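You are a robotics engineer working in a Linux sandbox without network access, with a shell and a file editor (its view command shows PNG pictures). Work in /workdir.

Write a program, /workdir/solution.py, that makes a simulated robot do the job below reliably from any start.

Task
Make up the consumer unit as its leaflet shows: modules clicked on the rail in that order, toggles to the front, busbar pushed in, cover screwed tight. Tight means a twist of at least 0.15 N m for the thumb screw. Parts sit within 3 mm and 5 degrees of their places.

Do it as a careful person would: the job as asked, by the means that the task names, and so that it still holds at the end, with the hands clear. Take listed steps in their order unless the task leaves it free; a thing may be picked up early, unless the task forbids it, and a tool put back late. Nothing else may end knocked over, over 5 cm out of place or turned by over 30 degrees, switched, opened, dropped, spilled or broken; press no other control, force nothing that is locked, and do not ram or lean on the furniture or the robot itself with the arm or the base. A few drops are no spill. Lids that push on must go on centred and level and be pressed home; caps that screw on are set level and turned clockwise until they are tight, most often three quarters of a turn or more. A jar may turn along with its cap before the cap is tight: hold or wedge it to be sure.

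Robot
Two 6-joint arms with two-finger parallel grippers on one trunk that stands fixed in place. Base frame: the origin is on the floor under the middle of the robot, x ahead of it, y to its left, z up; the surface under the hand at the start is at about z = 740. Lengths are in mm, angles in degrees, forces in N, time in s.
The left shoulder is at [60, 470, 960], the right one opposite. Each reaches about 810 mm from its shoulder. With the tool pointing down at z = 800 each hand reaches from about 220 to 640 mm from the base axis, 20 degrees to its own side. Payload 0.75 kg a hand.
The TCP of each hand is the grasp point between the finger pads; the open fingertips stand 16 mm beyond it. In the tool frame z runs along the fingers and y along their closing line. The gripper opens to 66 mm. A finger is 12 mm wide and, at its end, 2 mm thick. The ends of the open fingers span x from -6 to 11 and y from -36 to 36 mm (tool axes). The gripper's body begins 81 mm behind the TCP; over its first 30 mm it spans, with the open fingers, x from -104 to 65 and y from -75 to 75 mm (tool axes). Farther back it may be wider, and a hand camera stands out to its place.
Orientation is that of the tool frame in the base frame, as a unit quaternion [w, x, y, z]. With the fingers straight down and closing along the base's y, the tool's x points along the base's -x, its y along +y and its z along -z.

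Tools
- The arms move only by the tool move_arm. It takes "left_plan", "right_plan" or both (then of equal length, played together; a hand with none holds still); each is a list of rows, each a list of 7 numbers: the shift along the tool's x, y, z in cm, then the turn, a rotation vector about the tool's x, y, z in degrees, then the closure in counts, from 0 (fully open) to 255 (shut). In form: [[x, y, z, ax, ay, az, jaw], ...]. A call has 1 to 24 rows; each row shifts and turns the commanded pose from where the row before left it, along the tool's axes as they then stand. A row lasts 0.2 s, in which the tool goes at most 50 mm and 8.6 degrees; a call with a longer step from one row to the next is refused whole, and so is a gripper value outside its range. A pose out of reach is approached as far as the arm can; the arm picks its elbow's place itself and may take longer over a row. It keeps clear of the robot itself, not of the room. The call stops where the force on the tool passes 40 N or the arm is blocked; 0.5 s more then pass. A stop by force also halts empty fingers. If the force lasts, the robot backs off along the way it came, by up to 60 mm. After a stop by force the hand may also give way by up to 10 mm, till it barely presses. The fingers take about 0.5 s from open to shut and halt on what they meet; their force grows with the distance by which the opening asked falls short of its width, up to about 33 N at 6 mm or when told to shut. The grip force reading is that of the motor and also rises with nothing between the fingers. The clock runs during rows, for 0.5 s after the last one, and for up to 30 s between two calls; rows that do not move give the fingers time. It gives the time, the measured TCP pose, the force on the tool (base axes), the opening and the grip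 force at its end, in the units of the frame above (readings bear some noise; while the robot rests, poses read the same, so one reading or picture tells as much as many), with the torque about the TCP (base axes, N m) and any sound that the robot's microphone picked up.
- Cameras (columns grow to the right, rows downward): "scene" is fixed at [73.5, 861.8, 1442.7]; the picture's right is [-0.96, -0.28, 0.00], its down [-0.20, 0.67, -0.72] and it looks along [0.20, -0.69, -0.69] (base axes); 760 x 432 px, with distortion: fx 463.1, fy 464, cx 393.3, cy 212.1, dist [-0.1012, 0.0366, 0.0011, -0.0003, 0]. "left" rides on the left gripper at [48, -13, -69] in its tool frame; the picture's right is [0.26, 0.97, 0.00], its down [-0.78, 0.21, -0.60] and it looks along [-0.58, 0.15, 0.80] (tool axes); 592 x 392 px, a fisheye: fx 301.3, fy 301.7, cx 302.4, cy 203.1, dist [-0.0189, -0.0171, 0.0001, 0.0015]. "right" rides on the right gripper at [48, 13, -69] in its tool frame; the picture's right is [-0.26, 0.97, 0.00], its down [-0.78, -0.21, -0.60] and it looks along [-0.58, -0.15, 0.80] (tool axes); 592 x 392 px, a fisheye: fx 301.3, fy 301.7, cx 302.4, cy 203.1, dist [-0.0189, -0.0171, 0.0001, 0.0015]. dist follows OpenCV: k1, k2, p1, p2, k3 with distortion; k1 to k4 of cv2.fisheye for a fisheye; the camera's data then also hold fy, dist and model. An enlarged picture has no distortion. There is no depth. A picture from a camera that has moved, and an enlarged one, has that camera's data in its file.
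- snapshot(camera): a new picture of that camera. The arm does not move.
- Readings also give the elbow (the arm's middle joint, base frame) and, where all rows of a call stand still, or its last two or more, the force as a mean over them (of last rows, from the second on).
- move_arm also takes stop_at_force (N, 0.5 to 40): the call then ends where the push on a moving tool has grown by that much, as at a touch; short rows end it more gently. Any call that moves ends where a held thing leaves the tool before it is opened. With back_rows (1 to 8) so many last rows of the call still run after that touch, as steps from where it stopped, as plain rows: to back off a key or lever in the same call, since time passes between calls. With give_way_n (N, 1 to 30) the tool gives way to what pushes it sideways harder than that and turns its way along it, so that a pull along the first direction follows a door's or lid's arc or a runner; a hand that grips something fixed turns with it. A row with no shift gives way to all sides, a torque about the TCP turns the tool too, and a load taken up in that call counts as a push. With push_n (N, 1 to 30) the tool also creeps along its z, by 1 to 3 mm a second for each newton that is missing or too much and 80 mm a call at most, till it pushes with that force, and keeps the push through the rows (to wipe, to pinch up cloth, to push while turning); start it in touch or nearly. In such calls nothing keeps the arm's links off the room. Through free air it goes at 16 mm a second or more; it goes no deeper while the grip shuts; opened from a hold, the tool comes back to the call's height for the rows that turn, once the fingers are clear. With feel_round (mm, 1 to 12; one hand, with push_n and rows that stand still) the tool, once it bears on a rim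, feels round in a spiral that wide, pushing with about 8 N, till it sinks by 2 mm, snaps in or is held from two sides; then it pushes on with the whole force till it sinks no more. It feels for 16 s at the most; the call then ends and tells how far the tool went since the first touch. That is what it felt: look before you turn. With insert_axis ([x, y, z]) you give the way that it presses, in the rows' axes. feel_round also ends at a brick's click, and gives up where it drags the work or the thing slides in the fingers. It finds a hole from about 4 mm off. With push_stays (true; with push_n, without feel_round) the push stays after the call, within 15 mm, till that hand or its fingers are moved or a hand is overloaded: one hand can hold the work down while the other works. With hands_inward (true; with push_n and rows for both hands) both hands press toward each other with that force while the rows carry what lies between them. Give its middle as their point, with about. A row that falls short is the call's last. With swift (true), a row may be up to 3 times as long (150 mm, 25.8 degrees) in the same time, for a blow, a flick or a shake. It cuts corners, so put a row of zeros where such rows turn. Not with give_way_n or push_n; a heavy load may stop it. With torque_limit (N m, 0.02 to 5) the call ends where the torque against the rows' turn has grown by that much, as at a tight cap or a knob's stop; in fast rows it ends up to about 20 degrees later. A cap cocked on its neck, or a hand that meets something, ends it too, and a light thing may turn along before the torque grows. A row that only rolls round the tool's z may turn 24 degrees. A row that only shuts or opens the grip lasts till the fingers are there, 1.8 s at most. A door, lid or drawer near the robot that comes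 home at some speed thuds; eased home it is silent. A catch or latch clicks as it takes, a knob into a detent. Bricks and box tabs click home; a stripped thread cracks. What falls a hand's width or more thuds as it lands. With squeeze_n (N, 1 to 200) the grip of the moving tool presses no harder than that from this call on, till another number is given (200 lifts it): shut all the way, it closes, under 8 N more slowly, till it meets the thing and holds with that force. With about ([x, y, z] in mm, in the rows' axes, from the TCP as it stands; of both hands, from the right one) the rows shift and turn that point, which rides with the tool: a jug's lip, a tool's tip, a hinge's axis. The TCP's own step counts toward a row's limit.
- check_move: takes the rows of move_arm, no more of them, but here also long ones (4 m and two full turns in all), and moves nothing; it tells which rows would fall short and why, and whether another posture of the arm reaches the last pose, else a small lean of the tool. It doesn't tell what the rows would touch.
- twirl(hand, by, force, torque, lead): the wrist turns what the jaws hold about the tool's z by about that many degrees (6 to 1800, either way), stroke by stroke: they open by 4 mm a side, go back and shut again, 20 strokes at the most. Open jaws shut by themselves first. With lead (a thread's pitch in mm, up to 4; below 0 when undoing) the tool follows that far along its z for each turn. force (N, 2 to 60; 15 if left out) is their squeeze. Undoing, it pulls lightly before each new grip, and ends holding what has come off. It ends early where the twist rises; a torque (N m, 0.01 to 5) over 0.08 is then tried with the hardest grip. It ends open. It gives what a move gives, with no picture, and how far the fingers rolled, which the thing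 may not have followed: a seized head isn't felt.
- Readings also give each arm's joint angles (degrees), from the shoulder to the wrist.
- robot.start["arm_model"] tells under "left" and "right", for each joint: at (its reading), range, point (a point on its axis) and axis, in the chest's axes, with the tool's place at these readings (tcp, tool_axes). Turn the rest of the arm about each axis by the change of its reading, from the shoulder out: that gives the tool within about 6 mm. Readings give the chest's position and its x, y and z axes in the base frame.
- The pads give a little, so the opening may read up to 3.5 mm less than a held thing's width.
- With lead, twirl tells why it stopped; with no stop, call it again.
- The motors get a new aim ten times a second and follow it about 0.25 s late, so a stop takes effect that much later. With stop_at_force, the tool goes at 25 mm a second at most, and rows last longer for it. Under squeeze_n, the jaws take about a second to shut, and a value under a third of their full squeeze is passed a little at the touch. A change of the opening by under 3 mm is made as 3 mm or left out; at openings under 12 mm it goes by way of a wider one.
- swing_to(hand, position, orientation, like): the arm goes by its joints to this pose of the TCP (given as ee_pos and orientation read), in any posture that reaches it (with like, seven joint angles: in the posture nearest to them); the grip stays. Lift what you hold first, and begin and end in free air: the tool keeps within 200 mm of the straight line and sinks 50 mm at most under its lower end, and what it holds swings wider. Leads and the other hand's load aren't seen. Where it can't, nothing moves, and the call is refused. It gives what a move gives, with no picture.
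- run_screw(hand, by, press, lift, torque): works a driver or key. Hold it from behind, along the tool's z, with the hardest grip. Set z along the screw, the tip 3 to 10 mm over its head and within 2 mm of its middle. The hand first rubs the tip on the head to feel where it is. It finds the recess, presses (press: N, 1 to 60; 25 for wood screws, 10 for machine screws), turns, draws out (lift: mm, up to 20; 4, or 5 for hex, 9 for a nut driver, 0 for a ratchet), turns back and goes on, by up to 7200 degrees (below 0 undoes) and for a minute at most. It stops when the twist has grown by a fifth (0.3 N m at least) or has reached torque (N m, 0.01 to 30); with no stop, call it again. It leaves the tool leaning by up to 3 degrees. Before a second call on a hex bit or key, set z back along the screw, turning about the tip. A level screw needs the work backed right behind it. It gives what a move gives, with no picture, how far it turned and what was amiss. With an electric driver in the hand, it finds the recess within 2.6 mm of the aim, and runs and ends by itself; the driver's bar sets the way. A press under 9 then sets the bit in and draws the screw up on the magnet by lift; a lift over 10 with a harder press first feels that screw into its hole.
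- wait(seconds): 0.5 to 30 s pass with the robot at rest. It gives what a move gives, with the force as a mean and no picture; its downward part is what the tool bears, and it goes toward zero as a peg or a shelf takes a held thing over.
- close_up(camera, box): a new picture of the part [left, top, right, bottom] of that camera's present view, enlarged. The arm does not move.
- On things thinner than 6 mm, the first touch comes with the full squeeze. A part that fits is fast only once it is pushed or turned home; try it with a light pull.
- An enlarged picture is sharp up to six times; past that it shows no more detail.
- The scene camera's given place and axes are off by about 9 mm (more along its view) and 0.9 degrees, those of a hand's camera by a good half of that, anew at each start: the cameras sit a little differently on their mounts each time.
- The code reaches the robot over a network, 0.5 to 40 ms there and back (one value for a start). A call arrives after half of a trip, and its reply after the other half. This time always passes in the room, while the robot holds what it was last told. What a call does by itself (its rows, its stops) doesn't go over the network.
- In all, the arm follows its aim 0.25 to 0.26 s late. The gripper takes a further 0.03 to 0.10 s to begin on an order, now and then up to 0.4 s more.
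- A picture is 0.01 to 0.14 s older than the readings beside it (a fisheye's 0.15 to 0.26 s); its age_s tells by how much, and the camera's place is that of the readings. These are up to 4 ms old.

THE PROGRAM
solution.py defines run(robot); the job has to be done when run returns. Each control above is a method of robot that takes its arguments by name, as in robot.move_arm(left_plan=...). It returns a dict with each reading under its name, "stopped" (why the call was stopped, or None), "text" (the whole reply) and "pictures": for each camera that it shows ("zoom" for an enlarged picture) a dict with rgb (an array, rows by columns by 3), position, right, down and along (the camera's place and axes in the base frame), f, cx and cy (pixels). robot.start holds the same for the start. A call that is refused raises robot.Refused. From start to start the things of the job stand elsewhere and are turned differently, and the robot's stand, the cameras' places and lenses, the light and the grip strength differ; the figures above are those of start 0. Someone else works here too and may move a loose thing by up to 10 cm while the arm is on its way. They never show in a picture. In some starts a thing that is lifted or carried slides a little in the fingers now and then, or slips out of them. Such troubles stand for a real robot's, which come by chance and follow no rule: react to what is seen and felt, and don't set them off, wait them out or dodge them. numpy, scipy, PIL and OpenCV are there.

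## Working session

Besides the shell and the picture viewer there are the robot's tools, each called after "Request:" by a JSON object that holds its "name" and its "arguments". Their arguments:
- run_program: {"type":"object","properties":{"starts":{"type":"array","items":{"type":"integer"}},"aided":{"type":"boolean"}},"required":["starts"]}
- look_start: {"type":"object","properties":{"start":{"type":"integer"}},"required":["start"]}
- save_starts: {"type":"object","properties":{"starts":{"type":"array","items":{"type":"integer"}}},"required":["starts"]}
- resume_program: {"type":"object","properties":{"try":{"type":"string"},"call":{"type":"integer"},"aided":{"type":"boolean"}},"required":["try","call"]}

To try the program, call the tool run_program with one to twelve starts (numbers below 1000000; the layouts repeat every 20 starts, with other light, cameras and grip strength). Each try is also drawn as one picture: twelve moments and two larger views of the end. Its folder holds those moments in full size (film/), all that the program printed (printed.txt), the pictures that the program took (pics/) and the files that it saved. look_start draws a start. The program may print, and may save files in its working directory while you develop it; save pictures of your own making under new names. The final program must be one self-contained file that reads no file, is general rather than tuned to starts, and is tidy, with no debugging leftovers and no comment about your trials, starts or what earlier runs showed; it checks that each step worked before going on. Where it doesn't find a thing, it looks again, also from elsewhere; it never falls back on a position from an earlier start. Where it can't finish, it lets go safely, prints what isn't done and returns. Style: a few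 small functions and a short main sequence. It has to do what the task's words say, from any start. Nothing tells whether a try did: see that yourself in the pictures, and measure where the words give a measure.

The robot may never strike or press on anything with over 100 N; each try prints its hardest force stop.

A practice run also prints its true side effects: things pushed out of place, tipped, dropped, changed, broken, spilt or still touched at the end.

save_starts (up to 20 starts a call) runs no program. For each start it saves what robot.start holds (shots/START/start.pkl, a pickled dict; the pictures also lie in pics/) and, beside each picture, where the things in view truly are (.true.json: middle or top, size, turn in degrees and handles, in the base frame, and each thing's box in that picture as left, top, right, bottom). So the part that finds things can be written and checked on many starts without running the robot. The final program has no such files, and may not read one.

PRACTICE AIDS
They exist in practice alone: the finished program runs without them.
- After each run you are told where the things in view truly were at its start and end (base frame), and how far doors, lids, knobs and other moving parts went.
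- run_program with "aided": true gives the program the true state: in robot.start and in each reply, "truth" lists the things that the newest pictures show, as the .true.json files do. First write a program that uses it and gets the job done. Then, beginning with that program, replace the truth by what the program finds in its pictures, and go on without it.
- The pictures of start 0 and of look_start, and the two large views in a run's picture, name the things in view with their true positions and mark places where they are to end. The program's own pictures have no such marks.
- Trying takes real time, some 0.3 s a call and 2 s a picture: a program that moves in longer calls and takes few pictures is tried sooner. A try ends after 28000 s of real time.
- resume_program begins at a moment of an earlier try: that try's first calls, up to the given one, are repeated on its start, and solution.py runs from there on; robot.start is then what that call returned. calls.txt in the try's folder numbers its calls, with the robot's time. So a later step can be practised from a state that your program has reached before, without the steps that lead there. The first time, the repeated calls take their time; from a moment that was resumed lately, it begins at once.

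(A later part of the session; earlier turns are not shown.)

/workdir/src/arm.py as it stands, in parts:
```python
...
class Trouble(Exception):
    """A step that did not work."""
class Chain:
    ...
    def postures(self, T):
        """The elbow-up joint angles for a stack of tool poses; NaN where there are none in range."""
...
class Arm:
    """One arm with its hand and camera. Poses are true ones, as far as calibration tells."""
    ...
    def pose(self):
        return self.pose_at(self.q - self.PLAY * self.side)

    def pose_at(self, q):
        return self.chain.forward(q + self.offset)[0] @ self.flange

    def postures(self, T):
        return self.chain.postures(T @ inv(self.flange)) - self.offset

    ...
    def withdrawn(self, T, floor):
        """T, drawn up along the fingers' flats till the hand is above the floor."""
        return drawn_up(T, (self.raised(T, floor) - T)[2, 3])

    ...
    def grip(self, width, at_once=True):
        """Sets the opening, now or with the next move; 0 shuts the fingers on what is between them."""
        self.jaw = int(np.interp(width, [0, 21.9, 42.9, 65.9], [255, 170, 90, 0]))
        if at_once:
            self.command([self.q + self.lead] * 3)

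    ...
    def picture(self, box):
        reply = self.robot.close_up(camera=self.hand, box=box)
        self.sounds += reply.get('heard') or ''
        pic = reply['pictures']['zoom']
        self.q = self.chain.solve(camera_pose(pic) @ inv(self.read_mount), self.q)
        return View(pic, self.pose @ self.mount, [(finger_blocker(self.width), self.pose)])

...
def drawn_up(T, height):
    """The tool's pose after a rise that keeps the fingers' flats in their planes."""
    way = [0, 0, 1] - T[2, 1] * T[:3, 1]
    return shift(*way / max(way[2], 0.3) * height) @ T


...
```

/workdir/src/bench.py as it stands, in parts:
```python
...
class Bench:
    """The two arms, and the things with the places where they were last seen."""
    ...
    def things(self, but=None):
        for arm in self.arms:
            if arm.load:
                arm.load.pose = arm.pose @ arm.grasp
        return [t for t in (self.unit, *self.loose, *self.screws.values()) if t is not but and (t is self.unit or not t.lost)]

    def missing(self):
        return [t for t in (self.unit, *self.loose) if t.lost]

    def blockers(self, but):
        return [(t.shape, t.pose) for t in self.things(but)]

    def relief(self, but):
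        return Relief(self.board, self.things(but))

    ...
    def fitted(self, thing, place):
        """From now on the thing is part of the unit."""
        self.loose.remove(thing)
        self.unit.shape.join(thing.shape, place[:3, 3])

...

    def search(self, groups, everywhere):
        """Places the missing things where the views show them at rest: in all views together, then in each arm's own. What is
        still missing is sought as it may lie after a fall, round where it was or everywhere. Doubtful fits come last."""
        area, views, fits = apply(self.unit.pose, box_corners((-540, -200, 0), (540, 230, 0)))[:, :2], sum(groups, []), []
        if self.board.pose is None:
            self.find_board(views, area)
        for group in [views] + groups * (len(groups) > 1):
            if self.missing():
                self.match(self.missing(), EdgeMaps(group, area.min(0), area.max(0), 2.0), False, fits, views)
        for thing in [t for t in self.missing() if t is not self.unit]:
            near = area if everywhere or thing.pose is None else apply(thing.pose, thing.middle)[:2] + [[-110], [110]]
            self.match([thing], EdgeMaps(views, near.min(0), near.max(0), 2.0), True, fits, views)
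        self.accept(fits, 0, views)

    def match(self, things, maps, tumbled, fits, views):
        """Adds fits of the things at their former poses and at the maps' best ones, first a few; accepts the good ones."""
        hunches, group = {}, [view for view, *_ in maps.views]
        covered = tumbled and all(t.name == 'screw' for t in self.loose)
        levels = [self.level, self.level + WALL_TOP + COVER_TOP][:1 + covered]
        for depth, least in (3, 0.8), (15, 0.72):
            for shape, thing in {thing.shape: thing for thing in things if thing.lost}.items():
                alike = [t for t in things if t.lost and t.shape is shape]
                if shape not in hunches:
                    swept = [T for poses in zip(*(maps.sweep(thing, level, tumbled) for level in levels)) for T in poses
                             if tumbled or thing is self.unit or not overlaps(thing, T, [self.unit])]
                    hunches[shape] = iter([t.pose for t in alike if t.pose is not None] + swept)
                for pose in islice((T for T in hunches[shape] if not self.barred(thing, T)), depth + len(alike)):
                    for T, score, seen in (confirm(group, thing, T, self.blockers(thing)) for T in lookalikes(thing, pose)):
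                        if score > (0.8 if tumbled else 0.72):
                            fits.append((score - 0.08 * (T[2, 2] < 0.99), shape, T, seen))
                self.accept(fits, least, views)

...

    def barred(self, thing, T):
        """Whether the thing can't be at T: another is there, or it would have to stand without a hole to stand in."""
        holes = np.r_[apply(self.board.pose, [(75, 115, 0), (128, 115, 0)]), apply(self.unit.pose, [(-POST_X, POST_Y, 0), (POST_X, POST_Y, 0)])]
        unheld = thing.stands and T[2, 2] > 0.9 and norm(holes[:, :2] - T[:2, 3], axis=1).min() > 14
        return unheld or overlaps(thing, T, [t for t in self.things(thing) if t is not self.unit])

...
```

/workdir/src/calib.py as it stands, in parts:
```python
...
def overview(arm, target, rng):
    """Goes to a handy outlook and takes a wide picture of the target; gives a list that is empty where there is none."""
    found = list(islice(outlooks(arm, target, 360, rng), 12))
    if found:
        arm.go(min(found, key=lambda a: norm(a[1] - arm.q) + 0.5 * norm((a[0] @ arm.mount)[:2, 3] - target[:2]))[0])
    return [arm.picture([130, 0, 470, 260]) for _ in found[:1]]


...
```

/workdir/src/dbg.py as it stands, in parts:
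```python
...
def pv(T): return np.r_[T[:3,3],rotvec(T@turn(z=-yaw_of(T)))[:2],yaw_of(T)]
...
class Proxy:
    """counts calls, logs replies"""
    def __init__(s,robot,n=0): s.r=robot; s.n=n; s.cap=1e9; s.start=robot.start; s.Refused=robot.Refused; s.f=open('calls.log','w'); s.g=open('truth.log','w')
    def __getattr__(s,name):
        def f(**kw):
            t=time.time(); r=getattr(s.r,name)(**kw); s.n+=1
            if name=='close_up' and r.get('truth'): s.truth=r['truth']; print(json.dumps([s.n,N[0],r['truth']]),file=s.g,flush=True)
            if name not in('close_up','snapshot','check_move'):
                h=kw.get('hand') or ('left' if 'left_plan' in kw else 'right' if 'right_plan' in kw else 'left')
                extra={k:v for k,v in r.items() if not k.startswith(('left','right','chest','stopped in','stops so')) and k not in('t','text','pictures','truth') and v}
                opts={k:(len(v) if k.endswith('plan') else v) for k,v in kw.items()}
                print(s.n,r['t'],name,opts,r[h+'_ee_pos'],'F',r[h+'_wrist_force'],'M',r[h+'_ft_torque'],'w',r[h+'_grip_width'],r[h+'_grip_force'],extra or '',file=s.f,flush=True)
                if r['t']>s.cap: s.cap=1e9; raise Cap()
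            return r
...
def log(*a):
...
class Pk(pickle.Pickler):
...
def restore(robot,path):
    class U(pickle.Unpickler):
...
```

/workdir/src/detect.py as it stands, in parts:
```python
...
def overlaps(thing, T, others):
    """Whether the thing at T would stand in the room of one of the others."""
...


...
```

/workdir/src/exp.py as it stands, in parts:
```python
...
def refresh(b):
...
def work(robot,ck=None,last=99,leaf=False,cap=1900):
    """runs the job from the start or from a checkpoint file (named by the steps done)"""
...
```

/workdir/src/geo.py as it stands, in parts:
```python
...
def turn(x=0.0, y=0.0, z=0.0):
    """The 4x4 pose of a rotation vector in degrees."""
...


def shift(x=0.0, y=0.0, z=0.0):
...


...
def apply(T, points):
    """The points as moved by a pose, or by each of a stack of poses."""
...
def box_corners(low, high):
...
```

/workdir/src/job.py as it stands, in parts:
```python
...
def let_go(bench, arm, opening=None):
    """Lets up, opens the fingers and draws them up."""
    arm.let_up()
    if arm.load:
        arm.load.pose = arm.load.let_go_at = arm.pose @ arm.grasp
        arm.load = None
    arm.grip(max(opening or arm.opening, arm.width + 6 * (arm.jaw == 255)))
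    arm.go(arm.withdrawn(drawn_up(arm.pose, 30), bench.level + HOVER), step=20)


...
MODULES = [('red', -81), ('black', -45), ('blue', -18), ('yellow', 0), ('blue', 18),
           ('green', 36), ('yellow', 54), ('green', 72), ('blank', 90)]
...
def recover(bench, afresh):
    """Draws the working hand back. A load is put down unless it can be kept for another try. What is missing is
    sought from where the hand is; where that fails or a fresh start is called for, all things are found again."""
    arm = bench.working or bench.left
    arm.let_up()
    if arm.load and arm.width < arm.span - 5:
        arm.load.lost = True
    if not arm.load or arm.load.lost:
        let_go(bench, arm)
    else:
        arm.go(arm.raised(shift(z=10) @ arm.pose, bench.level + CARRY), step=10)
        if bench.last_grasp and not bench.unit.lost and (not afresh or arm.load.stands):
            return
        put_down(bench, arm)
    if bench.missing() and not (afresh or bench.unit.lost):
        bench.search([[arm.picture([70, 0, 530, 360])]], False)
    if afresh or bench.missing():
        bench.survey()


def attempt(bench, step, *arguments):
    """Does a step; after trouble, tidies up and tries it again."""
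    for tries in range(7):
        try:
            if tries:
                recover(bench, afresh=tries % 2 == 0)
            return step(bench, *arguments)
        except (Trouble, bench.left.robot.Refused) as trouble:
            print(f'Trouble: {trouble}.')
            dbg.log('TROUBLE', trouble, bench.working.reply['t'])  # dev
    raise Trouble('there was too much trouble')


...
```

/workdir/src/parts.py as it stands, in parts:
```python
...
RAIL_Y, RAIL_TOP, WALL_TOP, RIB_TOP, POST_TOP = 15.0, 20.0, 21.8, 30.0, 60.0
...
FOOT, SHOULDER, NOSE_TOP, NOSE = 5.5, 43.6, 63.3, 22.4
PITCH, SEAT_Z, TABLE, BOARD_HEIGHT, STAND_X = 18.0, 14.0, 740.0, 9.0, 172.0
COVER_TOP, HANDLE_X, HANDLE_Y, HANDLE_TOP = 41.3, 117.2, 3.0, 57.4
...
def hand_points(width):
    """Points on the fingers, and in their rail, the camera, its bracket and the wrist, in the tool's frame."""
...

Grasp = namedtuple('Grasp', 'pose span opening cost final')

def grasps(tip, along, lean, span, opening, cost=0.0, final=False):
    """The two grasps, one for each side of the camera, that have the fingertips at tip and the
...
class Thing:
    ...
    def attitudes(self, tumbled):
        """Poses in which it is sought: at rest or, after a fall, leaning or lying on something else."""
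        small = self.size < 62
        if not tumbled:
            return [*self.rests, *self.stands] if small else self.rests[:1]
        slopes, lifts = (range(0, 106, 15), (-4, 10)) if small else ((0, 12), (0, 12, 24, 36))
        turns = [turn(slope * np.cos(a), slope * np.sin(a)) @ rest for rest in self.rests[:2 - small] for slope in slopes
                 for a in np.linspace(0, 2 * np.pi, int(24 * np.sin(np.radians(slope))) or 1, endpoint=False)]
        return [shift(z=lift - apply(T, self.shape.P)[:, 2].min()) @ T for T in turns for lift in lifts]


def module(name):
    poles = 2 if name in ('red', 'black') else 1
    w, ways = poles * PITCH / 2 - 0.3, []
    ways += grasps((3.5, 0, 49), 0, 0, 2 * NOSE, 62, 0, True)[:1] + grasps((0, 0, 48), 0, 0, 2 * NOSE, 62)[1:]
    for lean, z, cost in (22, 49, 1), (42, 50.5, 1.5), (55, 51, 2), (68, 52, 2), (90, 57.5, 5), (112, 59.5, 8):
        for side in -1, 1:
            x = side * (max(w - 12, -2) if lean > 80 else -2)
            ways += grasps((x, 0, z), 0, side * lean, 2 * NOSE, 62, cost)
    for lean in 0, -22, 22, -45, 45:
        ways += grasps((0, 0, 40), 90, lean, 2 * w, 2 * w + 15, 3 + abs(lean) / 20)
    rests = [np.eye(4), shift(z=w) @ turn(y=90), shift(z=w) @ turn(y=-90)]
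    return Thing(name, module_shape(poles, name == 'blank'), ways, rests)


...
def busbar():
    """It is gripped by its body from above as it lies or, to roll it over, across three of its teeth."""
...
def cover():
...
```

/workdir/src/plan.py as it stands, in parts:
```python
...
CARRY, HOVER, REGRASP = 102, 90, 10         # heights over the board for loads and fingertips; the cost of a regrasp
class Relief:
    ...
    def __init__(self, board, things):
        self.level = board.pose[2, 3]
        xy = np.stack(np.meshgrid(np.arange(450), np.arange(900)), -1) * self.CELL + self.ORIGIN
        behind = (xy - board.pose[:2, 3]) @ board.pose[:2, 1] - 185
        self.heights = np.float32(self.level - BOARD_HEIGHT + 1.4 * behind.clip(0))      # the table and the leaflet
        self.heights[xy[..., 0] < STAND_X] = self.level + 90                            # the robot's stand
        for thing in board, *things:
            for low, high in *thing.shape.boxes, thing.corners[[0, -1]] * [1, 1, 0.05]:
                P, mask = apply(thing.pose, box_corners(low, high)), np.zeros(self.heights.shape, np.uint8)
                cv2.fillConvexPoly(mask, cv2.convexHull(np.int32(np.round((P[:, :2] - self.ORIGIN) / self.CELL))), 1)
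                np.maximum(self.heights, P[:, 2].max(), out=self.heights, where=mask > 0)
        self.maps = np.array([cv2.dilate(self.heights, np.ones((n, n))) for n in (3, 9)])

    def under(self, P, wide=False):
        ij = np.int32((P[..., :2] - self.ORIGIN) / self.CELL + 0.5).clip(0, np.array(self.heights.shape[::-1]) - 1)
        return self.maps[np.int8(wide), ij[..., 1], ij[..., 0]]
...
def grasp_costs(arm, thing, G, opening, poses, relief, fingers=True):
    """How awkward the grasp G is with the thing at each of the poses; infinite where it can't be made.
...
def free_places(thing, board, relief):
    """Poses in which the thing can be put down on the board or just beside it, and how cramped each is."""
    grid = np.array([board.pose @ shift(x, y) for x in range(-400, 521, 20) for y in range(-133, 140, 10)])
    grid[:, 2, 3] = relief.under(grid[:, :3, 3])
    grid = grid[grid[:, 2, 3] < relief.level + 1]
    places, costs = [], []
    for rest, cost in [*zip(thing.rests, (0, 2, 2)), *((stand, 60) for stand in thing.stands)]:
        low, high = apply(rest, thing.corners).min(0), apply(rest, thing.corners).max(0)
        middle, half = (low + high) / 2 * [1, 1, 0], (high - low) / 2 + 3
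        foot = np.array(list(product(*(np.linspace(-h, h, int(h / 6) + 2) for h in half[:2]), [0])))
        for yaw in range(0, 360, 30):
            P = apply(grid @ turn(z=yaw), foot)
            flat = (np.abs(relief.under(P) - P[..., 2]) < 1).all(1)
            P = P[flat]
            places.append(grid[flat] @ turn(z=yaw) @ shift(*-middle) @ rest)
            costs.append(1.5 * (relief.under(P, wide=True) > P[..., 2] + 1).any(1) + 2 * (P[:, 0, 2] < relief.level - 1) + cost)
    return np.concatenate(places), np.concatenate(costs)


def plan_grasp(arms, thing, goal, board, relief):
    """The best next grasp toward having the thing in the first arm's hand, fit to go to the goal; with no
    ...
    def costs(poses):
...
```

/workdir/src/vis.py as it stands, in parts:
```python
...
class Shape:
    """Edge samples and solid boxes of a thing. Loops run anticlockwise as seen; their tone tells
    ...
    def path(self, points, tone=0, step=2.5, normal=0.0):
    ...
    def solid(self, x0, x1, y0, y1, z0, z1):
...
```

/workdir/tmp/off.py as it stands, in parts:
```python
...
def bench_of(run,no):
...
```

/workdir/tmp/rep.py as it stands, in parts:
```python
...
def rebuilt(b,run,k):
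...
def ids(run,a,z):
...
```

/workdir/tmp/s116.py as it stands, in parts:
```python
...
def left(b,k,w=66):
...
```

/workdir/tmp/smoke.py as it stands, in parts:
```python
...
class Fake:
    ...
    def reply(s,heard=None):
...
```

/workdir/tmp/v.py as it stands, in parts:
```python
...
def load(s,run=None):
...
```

View /workdir/tmp/a.png

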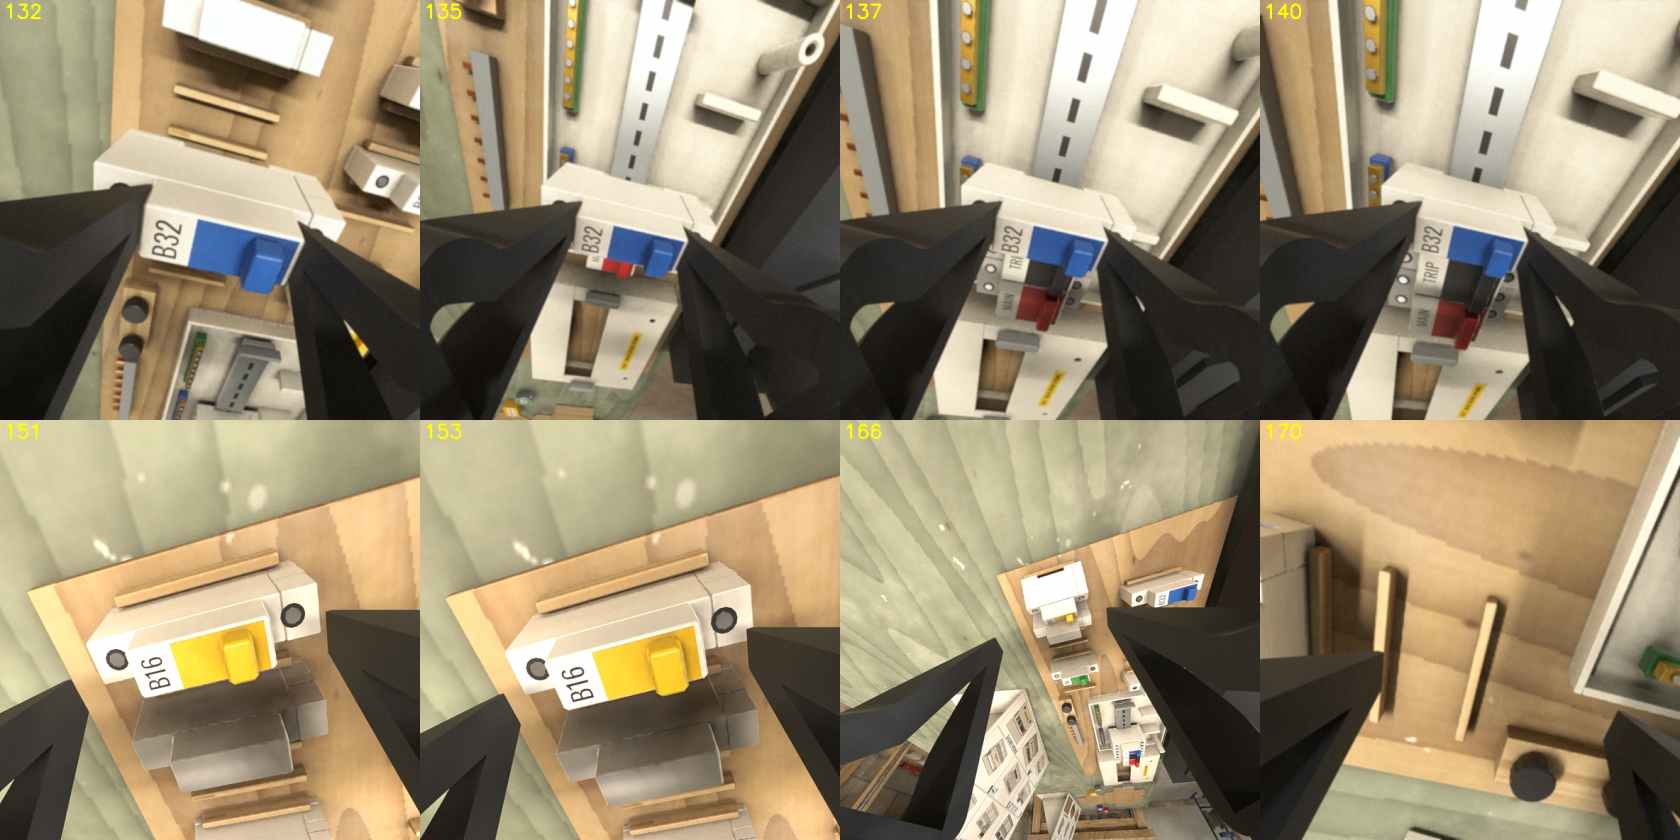

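```bash
cd /workdir/src; python3 - <<'E'
import re
def sub(f,a,b):
    s=open(f).read(); assert s.count(a)==1,(f,a,s.count(a)); open(f,'w').write(s.replace(a,b))
sub('parts.py','PITCH, SEAT_Z, TABLE, BOARD_HEIGHT, STAND_X = 18.0, 14.0, 740.0, 9.0, 172.0','PITCH, SEAT_Z, TABLE, BOARD_HEIGHT, STAND_X = 18.0, 14.0, 740.0, 9.0, 179.0')
sub('parts.py','''Grasp = namedtuple(''','''def stand_shape():
    """The slab that bears the arms, in the base frame."""
    s = Shape()
    s.solid(-100, STAND_X, -650, 650, 785, 835)
    return s


Grasp = namedtuple(''')
sub('parts.py','''def module(name):
''','''def module(name):
    """It is gripped by its nose, by its sides or, where it lies awkwardly, by the shoulder and the foot at one end."""
''')
sub('parts.py','''            ways += grasps((x, 0, z), 0, side * lean, 2 * NOSE, 62, cost)
''','''            ways += grasps((x, 0, z), 0, side * lean, 2 * NOSE, 62, cost)
    ways += [g._replace(opening=52, cost=g.cost + 6, final=False) for g in ways]
''')
sub('parts.py','''    rests = [np.eye(4), shift(z=w) @ turn(y=90), shift(z=w) @ turn(y=-90)]
''','''    for side, end, (lean, y, depth) in product((-1, 1), (-1, 1), ((0, 34, 12), (22, 32, 11), (42, 29, 10))):
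        corner = shift(side * (w - depth), end * y, SHOULDER / 2) @ turn(y=side * 90)
        ways += [g._replace(pose=corner @ g.pose) for g in grasps((0, 0, 0), 90, end * lean, SHOULDER, 54, 12)]
    rests = [np.eye(4), shift(z=w) @ turn(y=90), shift(z=w) @ turn(y=-90)]
''')
sub('plan.py','''            costs.append(1.5 * (relief.under(P, wide=True) > P[..., 2] + 1).any(1) + 2 * (P[:, 0, 2] < relief.level - 1) + cost)
''','''            cramp = 1.5 * (relief.under(P, wide=True) > P[..., 2] + 1).any(1) + 3 * (P[..., 0] < STAND_X + 25).any(1)
            costs.append(cramp + 2 * (P[:, 0, 2] < relief.level - 1) + cost)
''')
sub('bench.py','''        return [(t.shape, t.pose) for t in self.things(but)]
''','''        return [(stand_shape(), np.eye(4)), *((t.shape, t.pose) for t in self.things(but))]
''')
sub('job.py','''    arm.go(arm.withdrawn(drawn_up(arm.pose, 30), bench.level + HOVER), step=20)
''','''    rise = np.clip(bench.level + 220 - arm.pose[2, 3], 0, 30)
    arm.go(arm.withdrawn(drawn_up(arm.pose, rise), bench.level + HOVER), step=20)
''')
E
cd ../tmp; cat > p3.py <<'E'
from s116 import *
def why(b,y):
    rel=b.relief(y)
    for a in b.arms:
        for g in y.grasps:
            T=y.pose@g.pose
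            if T[2,2]>-.35 or np.isnan(a.postures(T)).any(): continue
            c=grasp_costs(a,y,g.pose,g.opening,y.pose[None],rel)[0]
            pts=hand_points(g.opening); P=apply(T,pts); need=np.interp(pts[:,2],[-81,0],[10,1.5]); m=P[:,2]-rel.under(P,pts[:,2]<-60)-need
            if m.min()>-16: print(a.hand,'span',g.span,g.opening,'z',T[:3,2].round(2),'cost %.1f'%c,'q',a.postures(T).round(),'worst %.1f'%m.min(),pts[m.argmin()].round(),apply(inv(b.unit.pose),P[m.argmin()]).round())
if __name__=='__main__':
    b=refresh(pickle.load(open('b116_in.pkl','rb'))); y=[t for t in b.loose if t.name=='yellow'][0]
    why(b,y); t=time.time()
    p=plan_grasp(b.arms,y,b.unit.pose@shift(54,RAIL_Y,SEAT_Z),b.board,b.relief(y)); print(p and (p[0].hand,p[1][1:],(y.pose@p[1].pose)[:3,2]),time.time()-t)
    b=refresh(restore(R(),'/workdir/runs/045_start119/ck_7.pkl')); y=[t for t in b.loose if t.name=='yellow'][0]
    y.pose=shift(394.64,-69.12,754.2)@turn(x=-48.3)@turn(z=-89.2); y.lost=False; why(b,y); t=time.time()
    p=plan_grasp(b.arms,y,b.unit.pose@shift(54,RAIL_Y,SEAT_Z),b.board,b.relief(y)); print(p and (p[0].hand,p[1][1:],(y.pose@p[1].pose)[:3,2]),time.time()-t)
E
python3 p3.py | cut -c1-180
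```

```text
left span 44.8 62 z [ 0.11 -0.29 -0.95] cost inf q [ 62.  30. 101.   6.  31. -97.] worst -12.4 [ 16. -31. -24.] [44. -6. 69.]
left span 44.8 62 z [ 0.45 -0.14 -0.88] cost inf q [ 72.  32. 101. -38.  37. -50.] worst -15.3 [ 10. -38.   4.] [ 46. -11.  44.]
left span 44.8 52 z [ 0.11 -0.29 -0.95] cost inf q [ 62.  30. 101.   6.  31. -97.] worst -7.9 [ 12. -39.  -9.] [ 42. -10.  52.]
left span 44.8 52 z [ 0.45 -0.14 -0.88] cost inf q [ 71.  31. 101. -37.  37. 129.] worst -2.7 [-12.  39.  -9.] [ 41. -12.  57.]
left span 44.8 52 z [ 0.45 -0.14 -0.88] cost inf q [ 72.  32. 101. -38.  37. -50.] worst -4.1 [ 12. -39.  -9.] [ 42. -15.  56.]
left span 43.6 54 z [ 0.45 -0.14 -0.88] cost inf q [  75.   37.   91.  -34.   42. -141.] worst -10.1 [-25.  78. -81.] [ 127. -135.   90.]
left span 43.6 54 z [ 0.45 -0.14 -0.88] cost inf q [ 75.  38.  89. -34.  43.  38.] worst -8.5 [ 25. -78. -81.] [ 131. -133.   91.]
left span 43.6 54 z [ 0.29  0.2  -0.94] cost 4.6 q [  74.   50.   63.  -18.   75. -157.] worst 4.1 [  0.  78. -81.] [ 180. -112.  104.]
left span 43.6 54 z [ 0.29  0.2  -0.94] cost 0.1 q [ 73.  51.  60. -18.  76.  22.] worst 3.9 [  0. -78. -81.] [ 185. -110.  104.]
right span 44.8 62 z [ 0.45 -0.14 -0.88] cost inf q [  76.   51.   62.  -30.   70. -114.] worst -15.3 [ 10. -38.   4.] [ 46. -11.  44.]
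right span 44.8 52 z [ 0.45 -0.14 -0.88] cost inf q [ 75.  52.  61. -30.  71.  65.] worst -2.7 [-12.  39.  -9.] [ 41. -12.  57.]
right span 44.8 52 z [ 0.45 -0.14 -0.88] cost inf q [  76.   51.   62.  -30.   70. -114.] worst -4.1 [ 12. -39.  -9.] [ 42. -15.  56.]
right span 43.6 54 z [ 0.45 -0.14 -0.88] cost inf q [ 76.  43.  80. -32.  63. -18.] worst -10.1 [-25.  78. -81.] [ 127. -135.   90.]
right span 43.6 54 z [ 0.45 -0.14 -0.88] cost inf q [ 76.  42.  81. -32.  62. 162.] worst -8.5 [ 25. -78. -81.] [ 131. -133.   91.]
right span 43.6 54 z [ 0.29  0.2  -0.94] cost 0.1 q [ 70.  32.  97. -20.  34. -29.] worst 4.1 [  0.  78. -81.] [ 180. -112.  104.]
right span 43.6 54 z [ 0.29  0.2  -0.94] cost 0.3 q [ 69.  32.  99. -20.  34. 150.] worst 3.9 [  0. -78. -81.] [ 185. -110.  104.]
right span 43.6 54 z [ 0.1   0.49 -0.87] cost 7.6 q [ 62.  29. 108.  29.  16. -82.] worst 6.9 [-25.  78. -81.] [ 187. -110.  107.]
right span 43.6 54 z [ 0.1   0.49 -0.87] cost 7.9 q [ 61.  29. 109.  31.  16.  95.] worst 5.1 [ 25. -78. -81.] [ 191. -107.  105.]
('right', (43.6, 54, 12, False), array([ 0.29,  0.2 , -0.94])) 1.9584941864013672
left span 44.8 62 z [-0.   -0.75 -0.67] cost inf q [45. 44. 87. 77. 31. 72.] worst -9.3 [ -4. -35.  11.] [361. 139.  40.]
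left span 44.8 62 z [ 0.   -0.75 -0.67] cost inf q [  45.   45.   86.   76.   31. -107.] worst -14.6 [ 8. 33. 16.] [364. 137.  34.]
left span 44.8 62 z [-0.01 -0.44 -0.9 ] cost inf q [ 50.  47.  72.  26.  42. 122.] worst -13.9 [ -2. -33.  16.] [361. 137.  35.]
left span 44.8 62 z [-0.01 -0.44 -0.9 ] cost inf q [ 50.  47.  70.  26.  43. -57.] worst -13.9 [ 8. 33. 16.] [361. 137.  35.]
left span 44.8 62 z [-0.01 -0.11 -0.99] cost inf q [ 54.  58.  44.   6.  71. 141.] worst -11.2 [ -2. -33.  16.] [359. 137.  38.]
left span 44.8 62 z [-0.01 -0.11 -0.99] cost inf q [ 55.  61.  39.   6.  73. -39.] worst -11.2 [ 8. 33. 16.] [359. 137.  38.]
left span 44.8 52 z [-0.01 -0.44 -0.9 ] cost inf q [ 50.  47.  72.  26.  42. 122.] worst -14.6 [-12. -26.  -9.] [342. 130.  54.]
left span 44.8 52 z [-0.01 -0.44 -0.9 ] cost inf q [ 50.  47.  70.  26.  43. -57.] worst -13.8 [ 8. 28. 16.] [361. 132.  35.]
left span 44.8 52 z [-0.01 -0.11 -0.99] cost inf q [ 54.  58.  44.   6.  71. 141.] worst -11.2 [ -2. -28.  16.] [359. 132.  38.]
left span 44.8 52 z [-0.01 -0.11 -0.99] cost inf q [ 55.  61.  39.   6.  73. -39.] worst -11.2 [ 8. 28. 16.] [359. 132.  38.]
right span 44.8 62 z [-0.01 -0.11 -0.99] cost inf q [ 53.  56.  47.  -1.  81. -34.] worst -11.2 [ -2. -33.  16.] [359. 137.  38.]
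right span 44.8 62 z [-0.01 -0.11 -0.99] cost inf q [ 53.  55.  50.  -1.  80. 146.] worst -11.2 [ 8. 33. 16.] [359. 137.  38.]
right span 44.8 62 z [-0.01  0.12 -0.99] cost inf q [ 50.  47.  66.   8.  62. -40.] worst -9.7 [ -2. -33.  16.] [359. 137.  39.]
right span 44.8 62 z [-0.01  0.12 -0.99] cost inf q [ 50.  46.  68.   8.  61. 140.] worst -9.7 [ 8. 33. 16.] [359. 137.  39.]
right span 44.8 62 z [-0.01  0.34 -0.94] cost inf q [ 47.  41.  79.  22.  46. -53.] worst -8.0 [ -2. -33.  16.] [358. 137.  41.]
right span 44.8 62 z [-0.01  0.34 -0.94] cost inf q [ 46.  40.  81.  21.  46. 127.] worst -8.0 [ 8. 33. 16.] [358. 137.  41.]
right span 44.8 62 z [-0.01  0.67 -0.75] cost inf q [ 41.  38.  94.  66.  34. -97.] worst -9.3 [  8. -33.  16.] [363. 137.  40.]
right span 44.8 62 z [-0.01  0.67 -0.75] cost inf q [41. 38. 95. 66. 34. 82.] worst -9.3 [-2. 33. 16.] [363. 137.  40.]
right span 44.8 62 z [-0.01  0.9  -0.44] cost inf q [  36.   43.  101.  106.   48. -139.] worst -9.2 [  8. -33.  16.] [360. 137.  40.]
right span 44.8 62 z [-0.01  0.9  -0.44] cost inf q [ 36.  44. 102. 107.  48.  40.] worst -9.2 [-2. 33. 16.] [360. 137.  40.]
right span 44.8 52 z [-0.01 -0.11 -0.99] cost inf q [ 53.  56.  47.  -1.  81. -34.] worst -11.2 [ -2. -28.  16.] [359. 132.  38.]
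right span 44.8 52 z [-0.01 -0.11 -0.99] cost inf q [ 53.  55.  50.  -1.  80. 146.] worst -11.2 [ 8. 28. 16.] [359. 132.  38.]
right span 44.8 52 z [-0.01  0.12 -0.99] cost inf q [ 50.  47.  66.   8.  62. -40.] worst -9.7 [ -2. -28.  16.] [359. 132.  39.]
right span 44.8 52 z [-0.01  0.12 -0.99] cost inf q [ 50.  46.  68.   8.  61. 140.] worst -9.7 [ 8. 28. 16.] [359. 132.  39.]
right span 44.8 52 z [-0.01  0.34 -0.94] cost inf q [ 47.  41.  79.  22.  46. -53.] worst -7.9 [ -2. -28.  16.] [358. 132.  41.]
right span 44.8 52 z [-0.01  0.34 -0.94] cost inf q [ 46.  40.  81.  21.  46. 127.] worst -7.9 [ 8. 28. 16.] [358. 132.  41.]
right span 44.8 52 z [-0.01  0.67 -0.75] cost inf q [ 41.  38.  94.  66.  34. -97.] worst -9.3 [  8. -28.  16.] [363. 132.  40.]
right span 44.8 52 z [-0.01  0.67 -0.75] cost inf q [41. 38. 95. 66. 34. 82.] worst -9.3 [-2. 28. 16.] [363. 132.  40.]
right span 44.8 52 z [-0.01  0.9  -0.44] cost inf q [  36.   43.  101.  106.   48. -139.] worst -9.1 [  8. -28.  16.] [360. 132.  40.]
right span 44.8 52 z [-0.01  0.9  -0.44] cost inf q [ 36.  44. 102. 107.  48.  40.] worst -9.1 [-2. 28. 16.] [360. 132.  40.]
right span 43.6 54 z [-0.01  0.67 -0.75] cost inf q [ 41.  36. 106.  80.  31. 157.] worst -15.9 [ 8. 29. 16.] [406.  75.  -0.]
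right span 43.6 54 z [-0.01  0.67 -0.75] cost inf q [ 41.  36. 106.  80.  31. -24.] worst -15.9 [ -2. -29.  16.] [406.  75.  -0.]
None 0.1261425018310547
```

```bash
cd /workdir/src; cat > /workdir/tmp/sub.py <<'E'
def sub(f,a,b):
    f='/workdir/src/'+f; s=open(f).read(); assert s.count(a)==1,(f,a,s.count(a)); open(f,'w').write(s.replace(a,b))
E
cd ../tmp; python3 - <<'E'
from sub import *
sub('plan.py','''                P, mask = apply(thing.pose, box_corners(low, high)), np.zeros(self.heights.shape, np.uint8)
                cv2.fillConvexPoly(mask, cv2.convexHull(np.int32(np.round((P[:, :2] - self.ORIGIN) / self.CELL))), 1)
                np.maximum(self.heights, P[:, 2].max(), out=self.heights, where=mask > 0)
''','''                P, mask = apply(thing.pose, box_corners(low, high)), np.zeros(self.heights.shape, np.uint8)
                cv2.fillConvexPoly(mask, cv2.convexHull(np.int32(np.round((P[:, :2] - self.ORIGIN) / self.CELL))), 1)
                mask, up = mask > 0, thing.pose[2, :3]
                to_faces = np.where(up > 0, high, low) - apply(inv(thing.pose), np.insert(xy[mask], 2, 0, axis=1))
                top = (to_faces[:, np.abs(up) > 0.1] / up[np.abs(up) > 0.1]).min(1)
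                self.heights[mask] = np.maximum(self.heights[mask], top)
''')
E
python3 p3.py | cut -c1-180 | grep -v "cost inf"
```

```text
left span 43.6 54 z [ 0.29  0.2  -0.94] cost 4.6 q [  74.   50.   63.  -18.   75. -157.] worst 4.1 [  0.  78. -81.] [ 180. -112.  104.]
left span 43.6 54 z [ 0.29  0.2  -0.94] cost 0.1 q [ 73.  51.  60. -18.  76.  22.] worst 3.9 [  0. -78. -81.] [ 185. -110.  104.]
right span 43.6 54 z [ 0.29  0.2  -0.94] cost 0.1 q [ 70.  32.  97. -20.  34. -29.] worst 4.1 [  0.  78. -81.] [ 180. -112.  104.]
right span 43.6 54 z [ 0.29  0.2  -0.94] cost 0.3 q [ 69.  32.  99. -20.  34. 150.] worst 3.9 [  0. -78. -81.] [ 185. -110.  104.]
right span 43.6 54 z [ 0.1   0.49 -0.87] cost 7.6 q [ 62.  29. 108.  29.  16. -82.] worst 6.9 [-25.  78. -81.] [ 187. -110.  107.]
right span 43.6 54 z [ 0.1   0.49 -0.87] cost 7.9 q [ 61.  29. 109.  31.  16.  95.] worst 5.1 [ 25. -78. -81.] [ 191. -107.  105.]
('right', (43.6, 54, 12, False), array([ 0.29,  0.2 , -0.94])) 1.8272545337677002
left span 44.8 62 z [-0.01 -0.44 -0.9 ] cost 1.7 q [ 50.  47.  70.  26.  43. -57.] worst 0.5 [10. 31.  4.] [353. 135.  45.]
left span 44.8 62 z [-0.01 -0.11 -0.99] cost 4.6 q [ 54.  58.  44.   6.  71. 141.] worst 9.1 [ -4. -31.  11.] [357. 135.  43.]
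left span 44.8 52 z [-0.01 -0.11 -0.99] cost 4.6 q [ 54.  58.  44.   6.  71. 141.] worst 5.4 [-12. -26.  -9.] [347. 130.  62.]
right span 44.8 62 z [-0.01 -0.11 -0.99] cost 1.7 q [ 53.  56.  47.  -1.  81. -34.] worst 9.1 [ -4. -31.  11.] [357. 135.  43.]
right span 44.8 62 z [-0.01 -0.11 -0.99] cost 1.8 q [ 53.  55.  50.  -1.  80. 146.] worst 9.8 [ 8. 31. 16.] [359. 135.  38.]
right span 44.8 62 z [-0.01  0.12 -0.99] cost 1.6 q [ 50.  47.  66.   8.  62. -40.] worst 11.3 [ -2. -31.  16.] [359. 135.  39.]
right span 44.8 62 z [-0.01  0.12 -0.99] cost 1.8 q [ 50.  46.  68.   8.  61. 140.] worst 11.3 [ 8. 31. 16.] [359. 135.  39.]
right span 44.8 62 z [-0.01  0.34 -0.94] cost 1.6 q [ 47.  41.  79.  22.  46. -53.] worst 12.1 [-2. 33. 16.] [358.  71.  42.]
right span 44.8 62 z [-0.01  0.34 -0.94] cost 1.8 q [ 46.  40.  81.  21.  46. 127.] worst 12.1 [  8. -33.  16.] [358.  71.  42.]
right span 44.8 62 z [-0.01  0.67 -0.75] cost 1.8 q [ 41.  38.  94.  66.  34. -97.] worst 7.4 [ -2. -31.  16.] [355. 135.  46.]
right span 44.8 62 z [-0.01  0.67 -0.75] cost 1.8 q [41. 38. 95. 66. 34. 82.] worst 7.4 [ 8. 31. 16.] [355. 135.  46.]
right span 44.8 62 z [-0.01  0.9  -0.44] cost 26.9 q [  36.   43.  101.  106.   48. -139.] worst 9.9 [ -2. -31.  16.] [355. 135.  49.]
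right span 44.8 52 z [-0.01 -0.11 -0.99] cost 1.7 q [ 53.  56.  47.  -1.  81. -34.] worst 5.4 [-12. -26.  -9.] [347. 130.  62.]
right span 44.8 52 z [-0.01 -0.11 -0.99] cost 1.8 q [ 53.  55.  50.  -1.  80. 146.] worst 9.7 [ 8. 26. 16.] [359. 130.  38.]
right span 44.8 52 z [-0.01  0.12 -0.99] cost 1.6 q [ 50.  47.  66.   8.  62. -40.] worst 10.4 [-2. 26. 16.] [359.  78.  40.]
right span 44.8 52 z [-0.01  0.12 -0.99] cost 1.8 q [ 50.  46.  68.   8.  61. 140.] worst 10.4 [  8. -26.  16.] [359.  78.  40.]
right span 44.8 52 z [-0.01  0.34 -0.94] cost 1.6 q [ 47.  41.  79.  22.  46. -53.] worst 12.2 [-2. 28. 16.] [358.  76.  42.]
right span 44.8 52 z [-0.01  0.34 -0.94] cost 1.8 q [ 46.  40.  81.  21.  46. 127.] worst 12.2 [  8. -28.  16.] [358.  76.  42.]
right span 44.8 52 z [-0.01  0.67 -0.75] cost 1.8 q [ 41.  38.  94.  66.  34. -97.] worst 7.3 [ -2. -26.  16.] [355. 130.  46.]
right span 44.8 52 z [-0.01  0.67 -0.75] cost 1.8 q [41. 38. 95. 66. 34. 82.] worst 7.3 [ 8. 26. 16.] [355. 130.  46.]
right span 44.8 52 z [-0.01  0.9  -0.44] cost 26.9 q [  36.   43.  101.  106.   48. -139.] worst 9.8 [ -2. -26.  16.] [355. 130.  49.]
('left', (44.8, 62, 1, False), array([-0.01, -0.44, -0.9 ])) 1.7506422996520996
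```

```bash
cd /workdir/tmp; python3 - <<'E'
from sub import *
sub('job.py','''    """Draws the working hand back. A load is put down unless it can be kept for another try. What is missing is
    sought from where the hand is; where that fails or a fresh start is called for, all things are found again."""''',
'''    """Draws the working hand back. A load is put down unless it can be kept for another try. What is missing is
    sought round where it was; where that fails or a fresh start is called for, all things are found again."""''')
sub('job.py','''        bench.search([[arm.picture([70, 0, 530, 360])]], False)
''','''        bench.look_round(arm)
''')
sub('job.py','for tries in range(7):','for tries in range(9):')
sub('bench.py','''    def search(self, groups, everywhere):''','''    def look_round(self, arm):
        """Seeks the missing things in three views of where the last of them was."""
        arm.grip(66, at_once=False)
        spots = [apply(thing.pose, thing.middle) for thing in self.missing() if thing.pose is not None]
        views = [view for spot_ in spots[-1:] for aside in ((-45, 0), (25, 45), (25, -45))
                 for view in overview(arm, np.r_[spot_[:2] + aside, self.level], self.rng)]
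        if views:
            self.search([views], False)

    def search(self, groups, everywhere):''')
sub('bench.py','''            near = area if everywhere or thing.pose is None else apply(thing.pose, thing.middle)[:2] + [[-110], [110]]
''','''            near = [apply(T, thing.middle)[:2] + side for T in (thing.pose, thing.let_go_at) if T is not None for side in (-110, 110)]
            near = np.array(near) if near and not everywhere else area
''')
sub('bench.py','''                             if tumbled or thing is self.unit or not overlaps(thing, T, [self.unit])]
''','''                             if thing is self.unit or not (self.buried(thing, T) if tumbled else overlaps(thing, T, [self.unit]))]
''')
sub('bench.py','''    def barred(self, thing, T):''','''    def buried(self, thing, T):
        """Whether a small thing at T would have its middle in what is fixed to the unit."""
        middle, boxes = apply(inv(self.unit.pose) @ T, thing.middle), self.unit.shape.boxes
        return thing.size < 70 and ((middle > boxes[:, 0] - 0.5) & (middle < boxes[:, 1] + 0.5)).all(1).any()

    def barred(self, thing, T):''')
sub('bench.py','for depth, least in (3, 0.8), (15, 0.72):','for depth, least in (3, 0.8), (15, 0.72), *[(25, 0.72)] * tumbled:')
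sub('bench.py','if score > (0.8 if tumbled else 0.72):','if score > (0.8 if tumbled and thing.name not in HUES else 0.72):')
sub('parts.py','(range(0, 106, 15), (-4, 10))','(range(0, 106, 15), (-4, 9, 22))')
E
cat >> ../src/exp.py <<'E'
def clumsy(robot,cap=900):
    """practice only: opens the fingers now and then while a module is carried, and keeps the searches' data"""
    import dbg
    seed=int(abs(robot.start['left_ee_pos'][0]*10+robot.start['right_ee_pos'][1]*1000)); rng=np.random.default_rng(seed); first=[0,1,2,3][rng.integers(4)]
    follow,search,dropped,cases=Arm.follow,Bench.search,[],[0]; S={}
    def follow2(a,joints,force=None):
        b=S.get('b')
        if b and a.load and a.jaw==255 and force is None and len(joints)>=6 and a.load not in dropped and 13-len(b.loose)>=first:
            rise=a.pose_at(joints[-1])[:3,3]-a.pose[:3,3]
            kind,p=('carry',.5) if norm(rise[:2])>40 else ('lift',.22) if rise[2]>60 else ('lower',.8) if rise[2]<-40 else ('',0)
            if rng.random()<p:
                k=int(len(joints)*rng.uniform(*{'carry':(.35,1),'lift':(.4,1),'lower':(.1,.6)}[kind])); dropped.append(a.load)
                follow(a,joints[:max(k,2)]); log('DROP',kind,a.load.name,a.hand,'at',pv(inv(b.unit.pose)@a.pose@a.grasp),'t',a.reply['t'])
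                a.grip(a.span+8); a.grip(0); a.robot.seen.clear(); raise Trouble('let go on purpose')
        follow(a,joints,force)
    def search2(b,groups,everywhere):
        S['b']=b
        if dropped:
            cases[0]+=1; G=[[dict(pose=v.pose,rgb=v.rgb,f=v.f,c=v.centre,blockers=v.blockers) for v in g] for g in groups]
            with open(f'case{cases[0]:02d}.pkl','wb') as f: Pk(f).dump((b,G,everywhere,b.left.robot.seen))
        t=time.process_time(); search(b,groups,everywhere); log('SEARCH',cases[0],[len(g) for g in groups],'missing',[t.name for t in b.missing()],'cpu %.0f'%(time.process_time()-t))
    Arm.follow,Bench.search=follow2,search2
    work(robot,cap=cap)
E
python3 - <<'E'
from sub import *
sub('dbg.py',"s.cap=1e9; s.start","s.cap=1e9; s.seen=[]; s.start")
sub('dbg.py',"s.truth=r['truth']; print","s.truth=r['truth']; s.seen.append(r['truth']); print")
E
cd ..; cat > solution.py <<'E'
import sys; sys.path.insert(0,'/workdir/src')
from exp import *
def run(robot): clumsy(robot,880)
E
cd tmp; cat > t4.py <<'E'
from off import *
dbg.log=print
b=bench_of('043_start119',119)
for n,x in MODULES[:6]:
    c=[t for t in b.loose if t.name==n]; t=max(c,key=lambda t:t.pose[1,3]); b.fitted(t,shift(x,RAIL_Y,SEAT_Z))
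y=[t for t in b.loose if t.name=='yellow'][0]; y.let_go_at=shift(z=80)@y.pose; y.pose=shift(380,140,749)
for t in b.unit,*b.loose: t.lost=True
V=[rebuilt(b,'043_start119',k) for k in ids('043_start119',310,325)]
t=time.time(); b.search([[v for v in V if v.hand==h] for h in('left','right')],False); print([t.name for t in b.missing()],time.time()-t)
print(busbar().size,module('red').size,cover().size)
E
python3 t4.py; cat smoke.py | head -60
```

```text
found unit 0.8 0.83 [285.48 330.6  749.41  -0.    -0.   -89.4 ]
found cover 0.8 0.88 [294.74 615.72 749.41   0.     0.   -89.41]
found green 0.8 0.81 [258.05  29.79 749.41  -0.     0.   -89.46]
found busbar 0.8 0.92 [431.35 362.22 749.41  -0.     0.   -89.93]
found screw 0.8 0.86 [432.   204.5  751.41   0.     0.   -27.18]
found screw 0.8 0.81 [431.16 258.21 751.41   0.     0.   135.85]
found yellow 0.72 0.77 [392.78 -70.17 755.97 -48.19  -0.46 -89.64]
found blank 0.72 0.77 [393.   -22.12 752.46 -20.41  -0.   -89.92]
[] 67.99226021766663
66.41658301960437 57.36104950225371 159.60479316110778
"""runs the whole job on a kinematic fake robot, with perception mocked: catches python errors"""
from d4 import *
import job,bench as BB
class Fake:
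    class Refused(Exception): pass
    def __init__(s,start,rng): s.start=start; s.t=0; s.rng=rng; s.st={}; s.seat=None
    def attach(s,b):
        s.b=b
        for a in b.arms: s.st[a.hand]=dict(cmd=a.chain.tool.copy(),q=a.chain.home.copy(),w=66.,a=a)
    def reply(s,heard=None):
        r={'t':s.t,'stopped':None,'heard':heard}
        for h,st in s.st.items():
            T=st['cmd']; q=st['a'].chain.solve(T,st['q']); assert q is not None; st['q']=q
            x,y,z,w=Rotation.from_matrix(T[:3,:3]).as_quat()
            r.update({h+'_ee_pos':T[:3,3].tolist(),h+'_orientation':[w,x,y,z],h+'_joint angles':np.insert(q,2,0).tolist(),h+'_grip_width':st['w'],h+'_grip_force':0,h+'_wrist_force':[0,0,0],h+'_ft_torque':[0,0,s.rng.choice([.03,.3],p=[.5,.5])]})
        return r
    def move_arm(s,left_plan=None,right_plan=None,push_n=None,insert_axis=None,**kw):
        h='left' if left_plan else 'right'; rows=left_plan or right_plan; st=s.st[h]; assert 1<=len(rows)<=24
        for r in rows:
            assert norm(r[:3])<=5 and (norm(r[3:6])<=8.6 or (norm(r[:5])==0 and abs(r[5])<=24)),r
            st['cmd']=st['cmd']@shift(*np.array(r[:3])*10)@turn(*r[3:6]); st['q']=st['a'].chain.solve(st['cmd'],st['q'])
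            st['w']=s.span if r[6]==255 else float(np.interp(r[6],[0,90,170,255],[65.9,42.9,21.9,0]))
        s.t+=.2*len(rows)+.5
        if s.rng.random()<.003: r=s.reply(); r['stopped']='fake'; return r
        return s.reply('snap' if s.rng.random()<.05 else None)
    def close_up(s,camera,box):
        assert 0<=box[0]<box[2]<=592 and 0<=box[1]<box[3]<=392,box
        st=s.st[camera]; T=st['cmd']@st['a'].read_mount
        return {'pictures':{'zoom':dict(rgb=np.zeros((8,8,3),np.uint8),position=T[:3,3],right=T[:3,0],down=T[:3,1],along=T[:3,2],f=1,cx=1,cy=1)}}
for nm in sys.argv[1:]:
    b,tr,C=setup(nm,24); rng=np.random.default_rng(1); F=Fake(b.left.robot.start,rng); F.attach(b)
    for a in b.arms: a.robot=F; a.reply=F.reply(); a.band=lambda q:(np.zeros(6),np.zeros(6)); a.strain=lambda q,f:np.zeros(6)
    b.working=b.left
    def track(view,thing,T,*a):
        if rng.random()<.02: return T,.3
        if thing.name=='screw' and any(thing is t for t in b.screws.values()): return T@shift(z=-3),.9
        return T@shift(*rng.normal(size=2)*.3),.9
    BB.track=track; dbg.show=lambda *a:0
    def survey(s):
        for t in s.unit,*s.loose: t.lost=False
    Bench.survey=survey
    if not hasattr(job,'take0'): job.take0=job.take; job.init0=Seat.__init__
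    def take(b,a,th,g): F.span=g.span; job.take0(b,a,th,g)
    job.take=take
    def init(s,*a): job.init0(s,*a); F.seat=s
    Seat.__init__=init
    t=time.time()
    for what,*step in plan_of_work()[1:]:
        log('STEP',what)
        try: attempt(b,*step)
        except Trouble as e: print('FAILED',what,e); break
    clear_away(b); print(nm,'sim',F.t,'real',time.time()-t)
```

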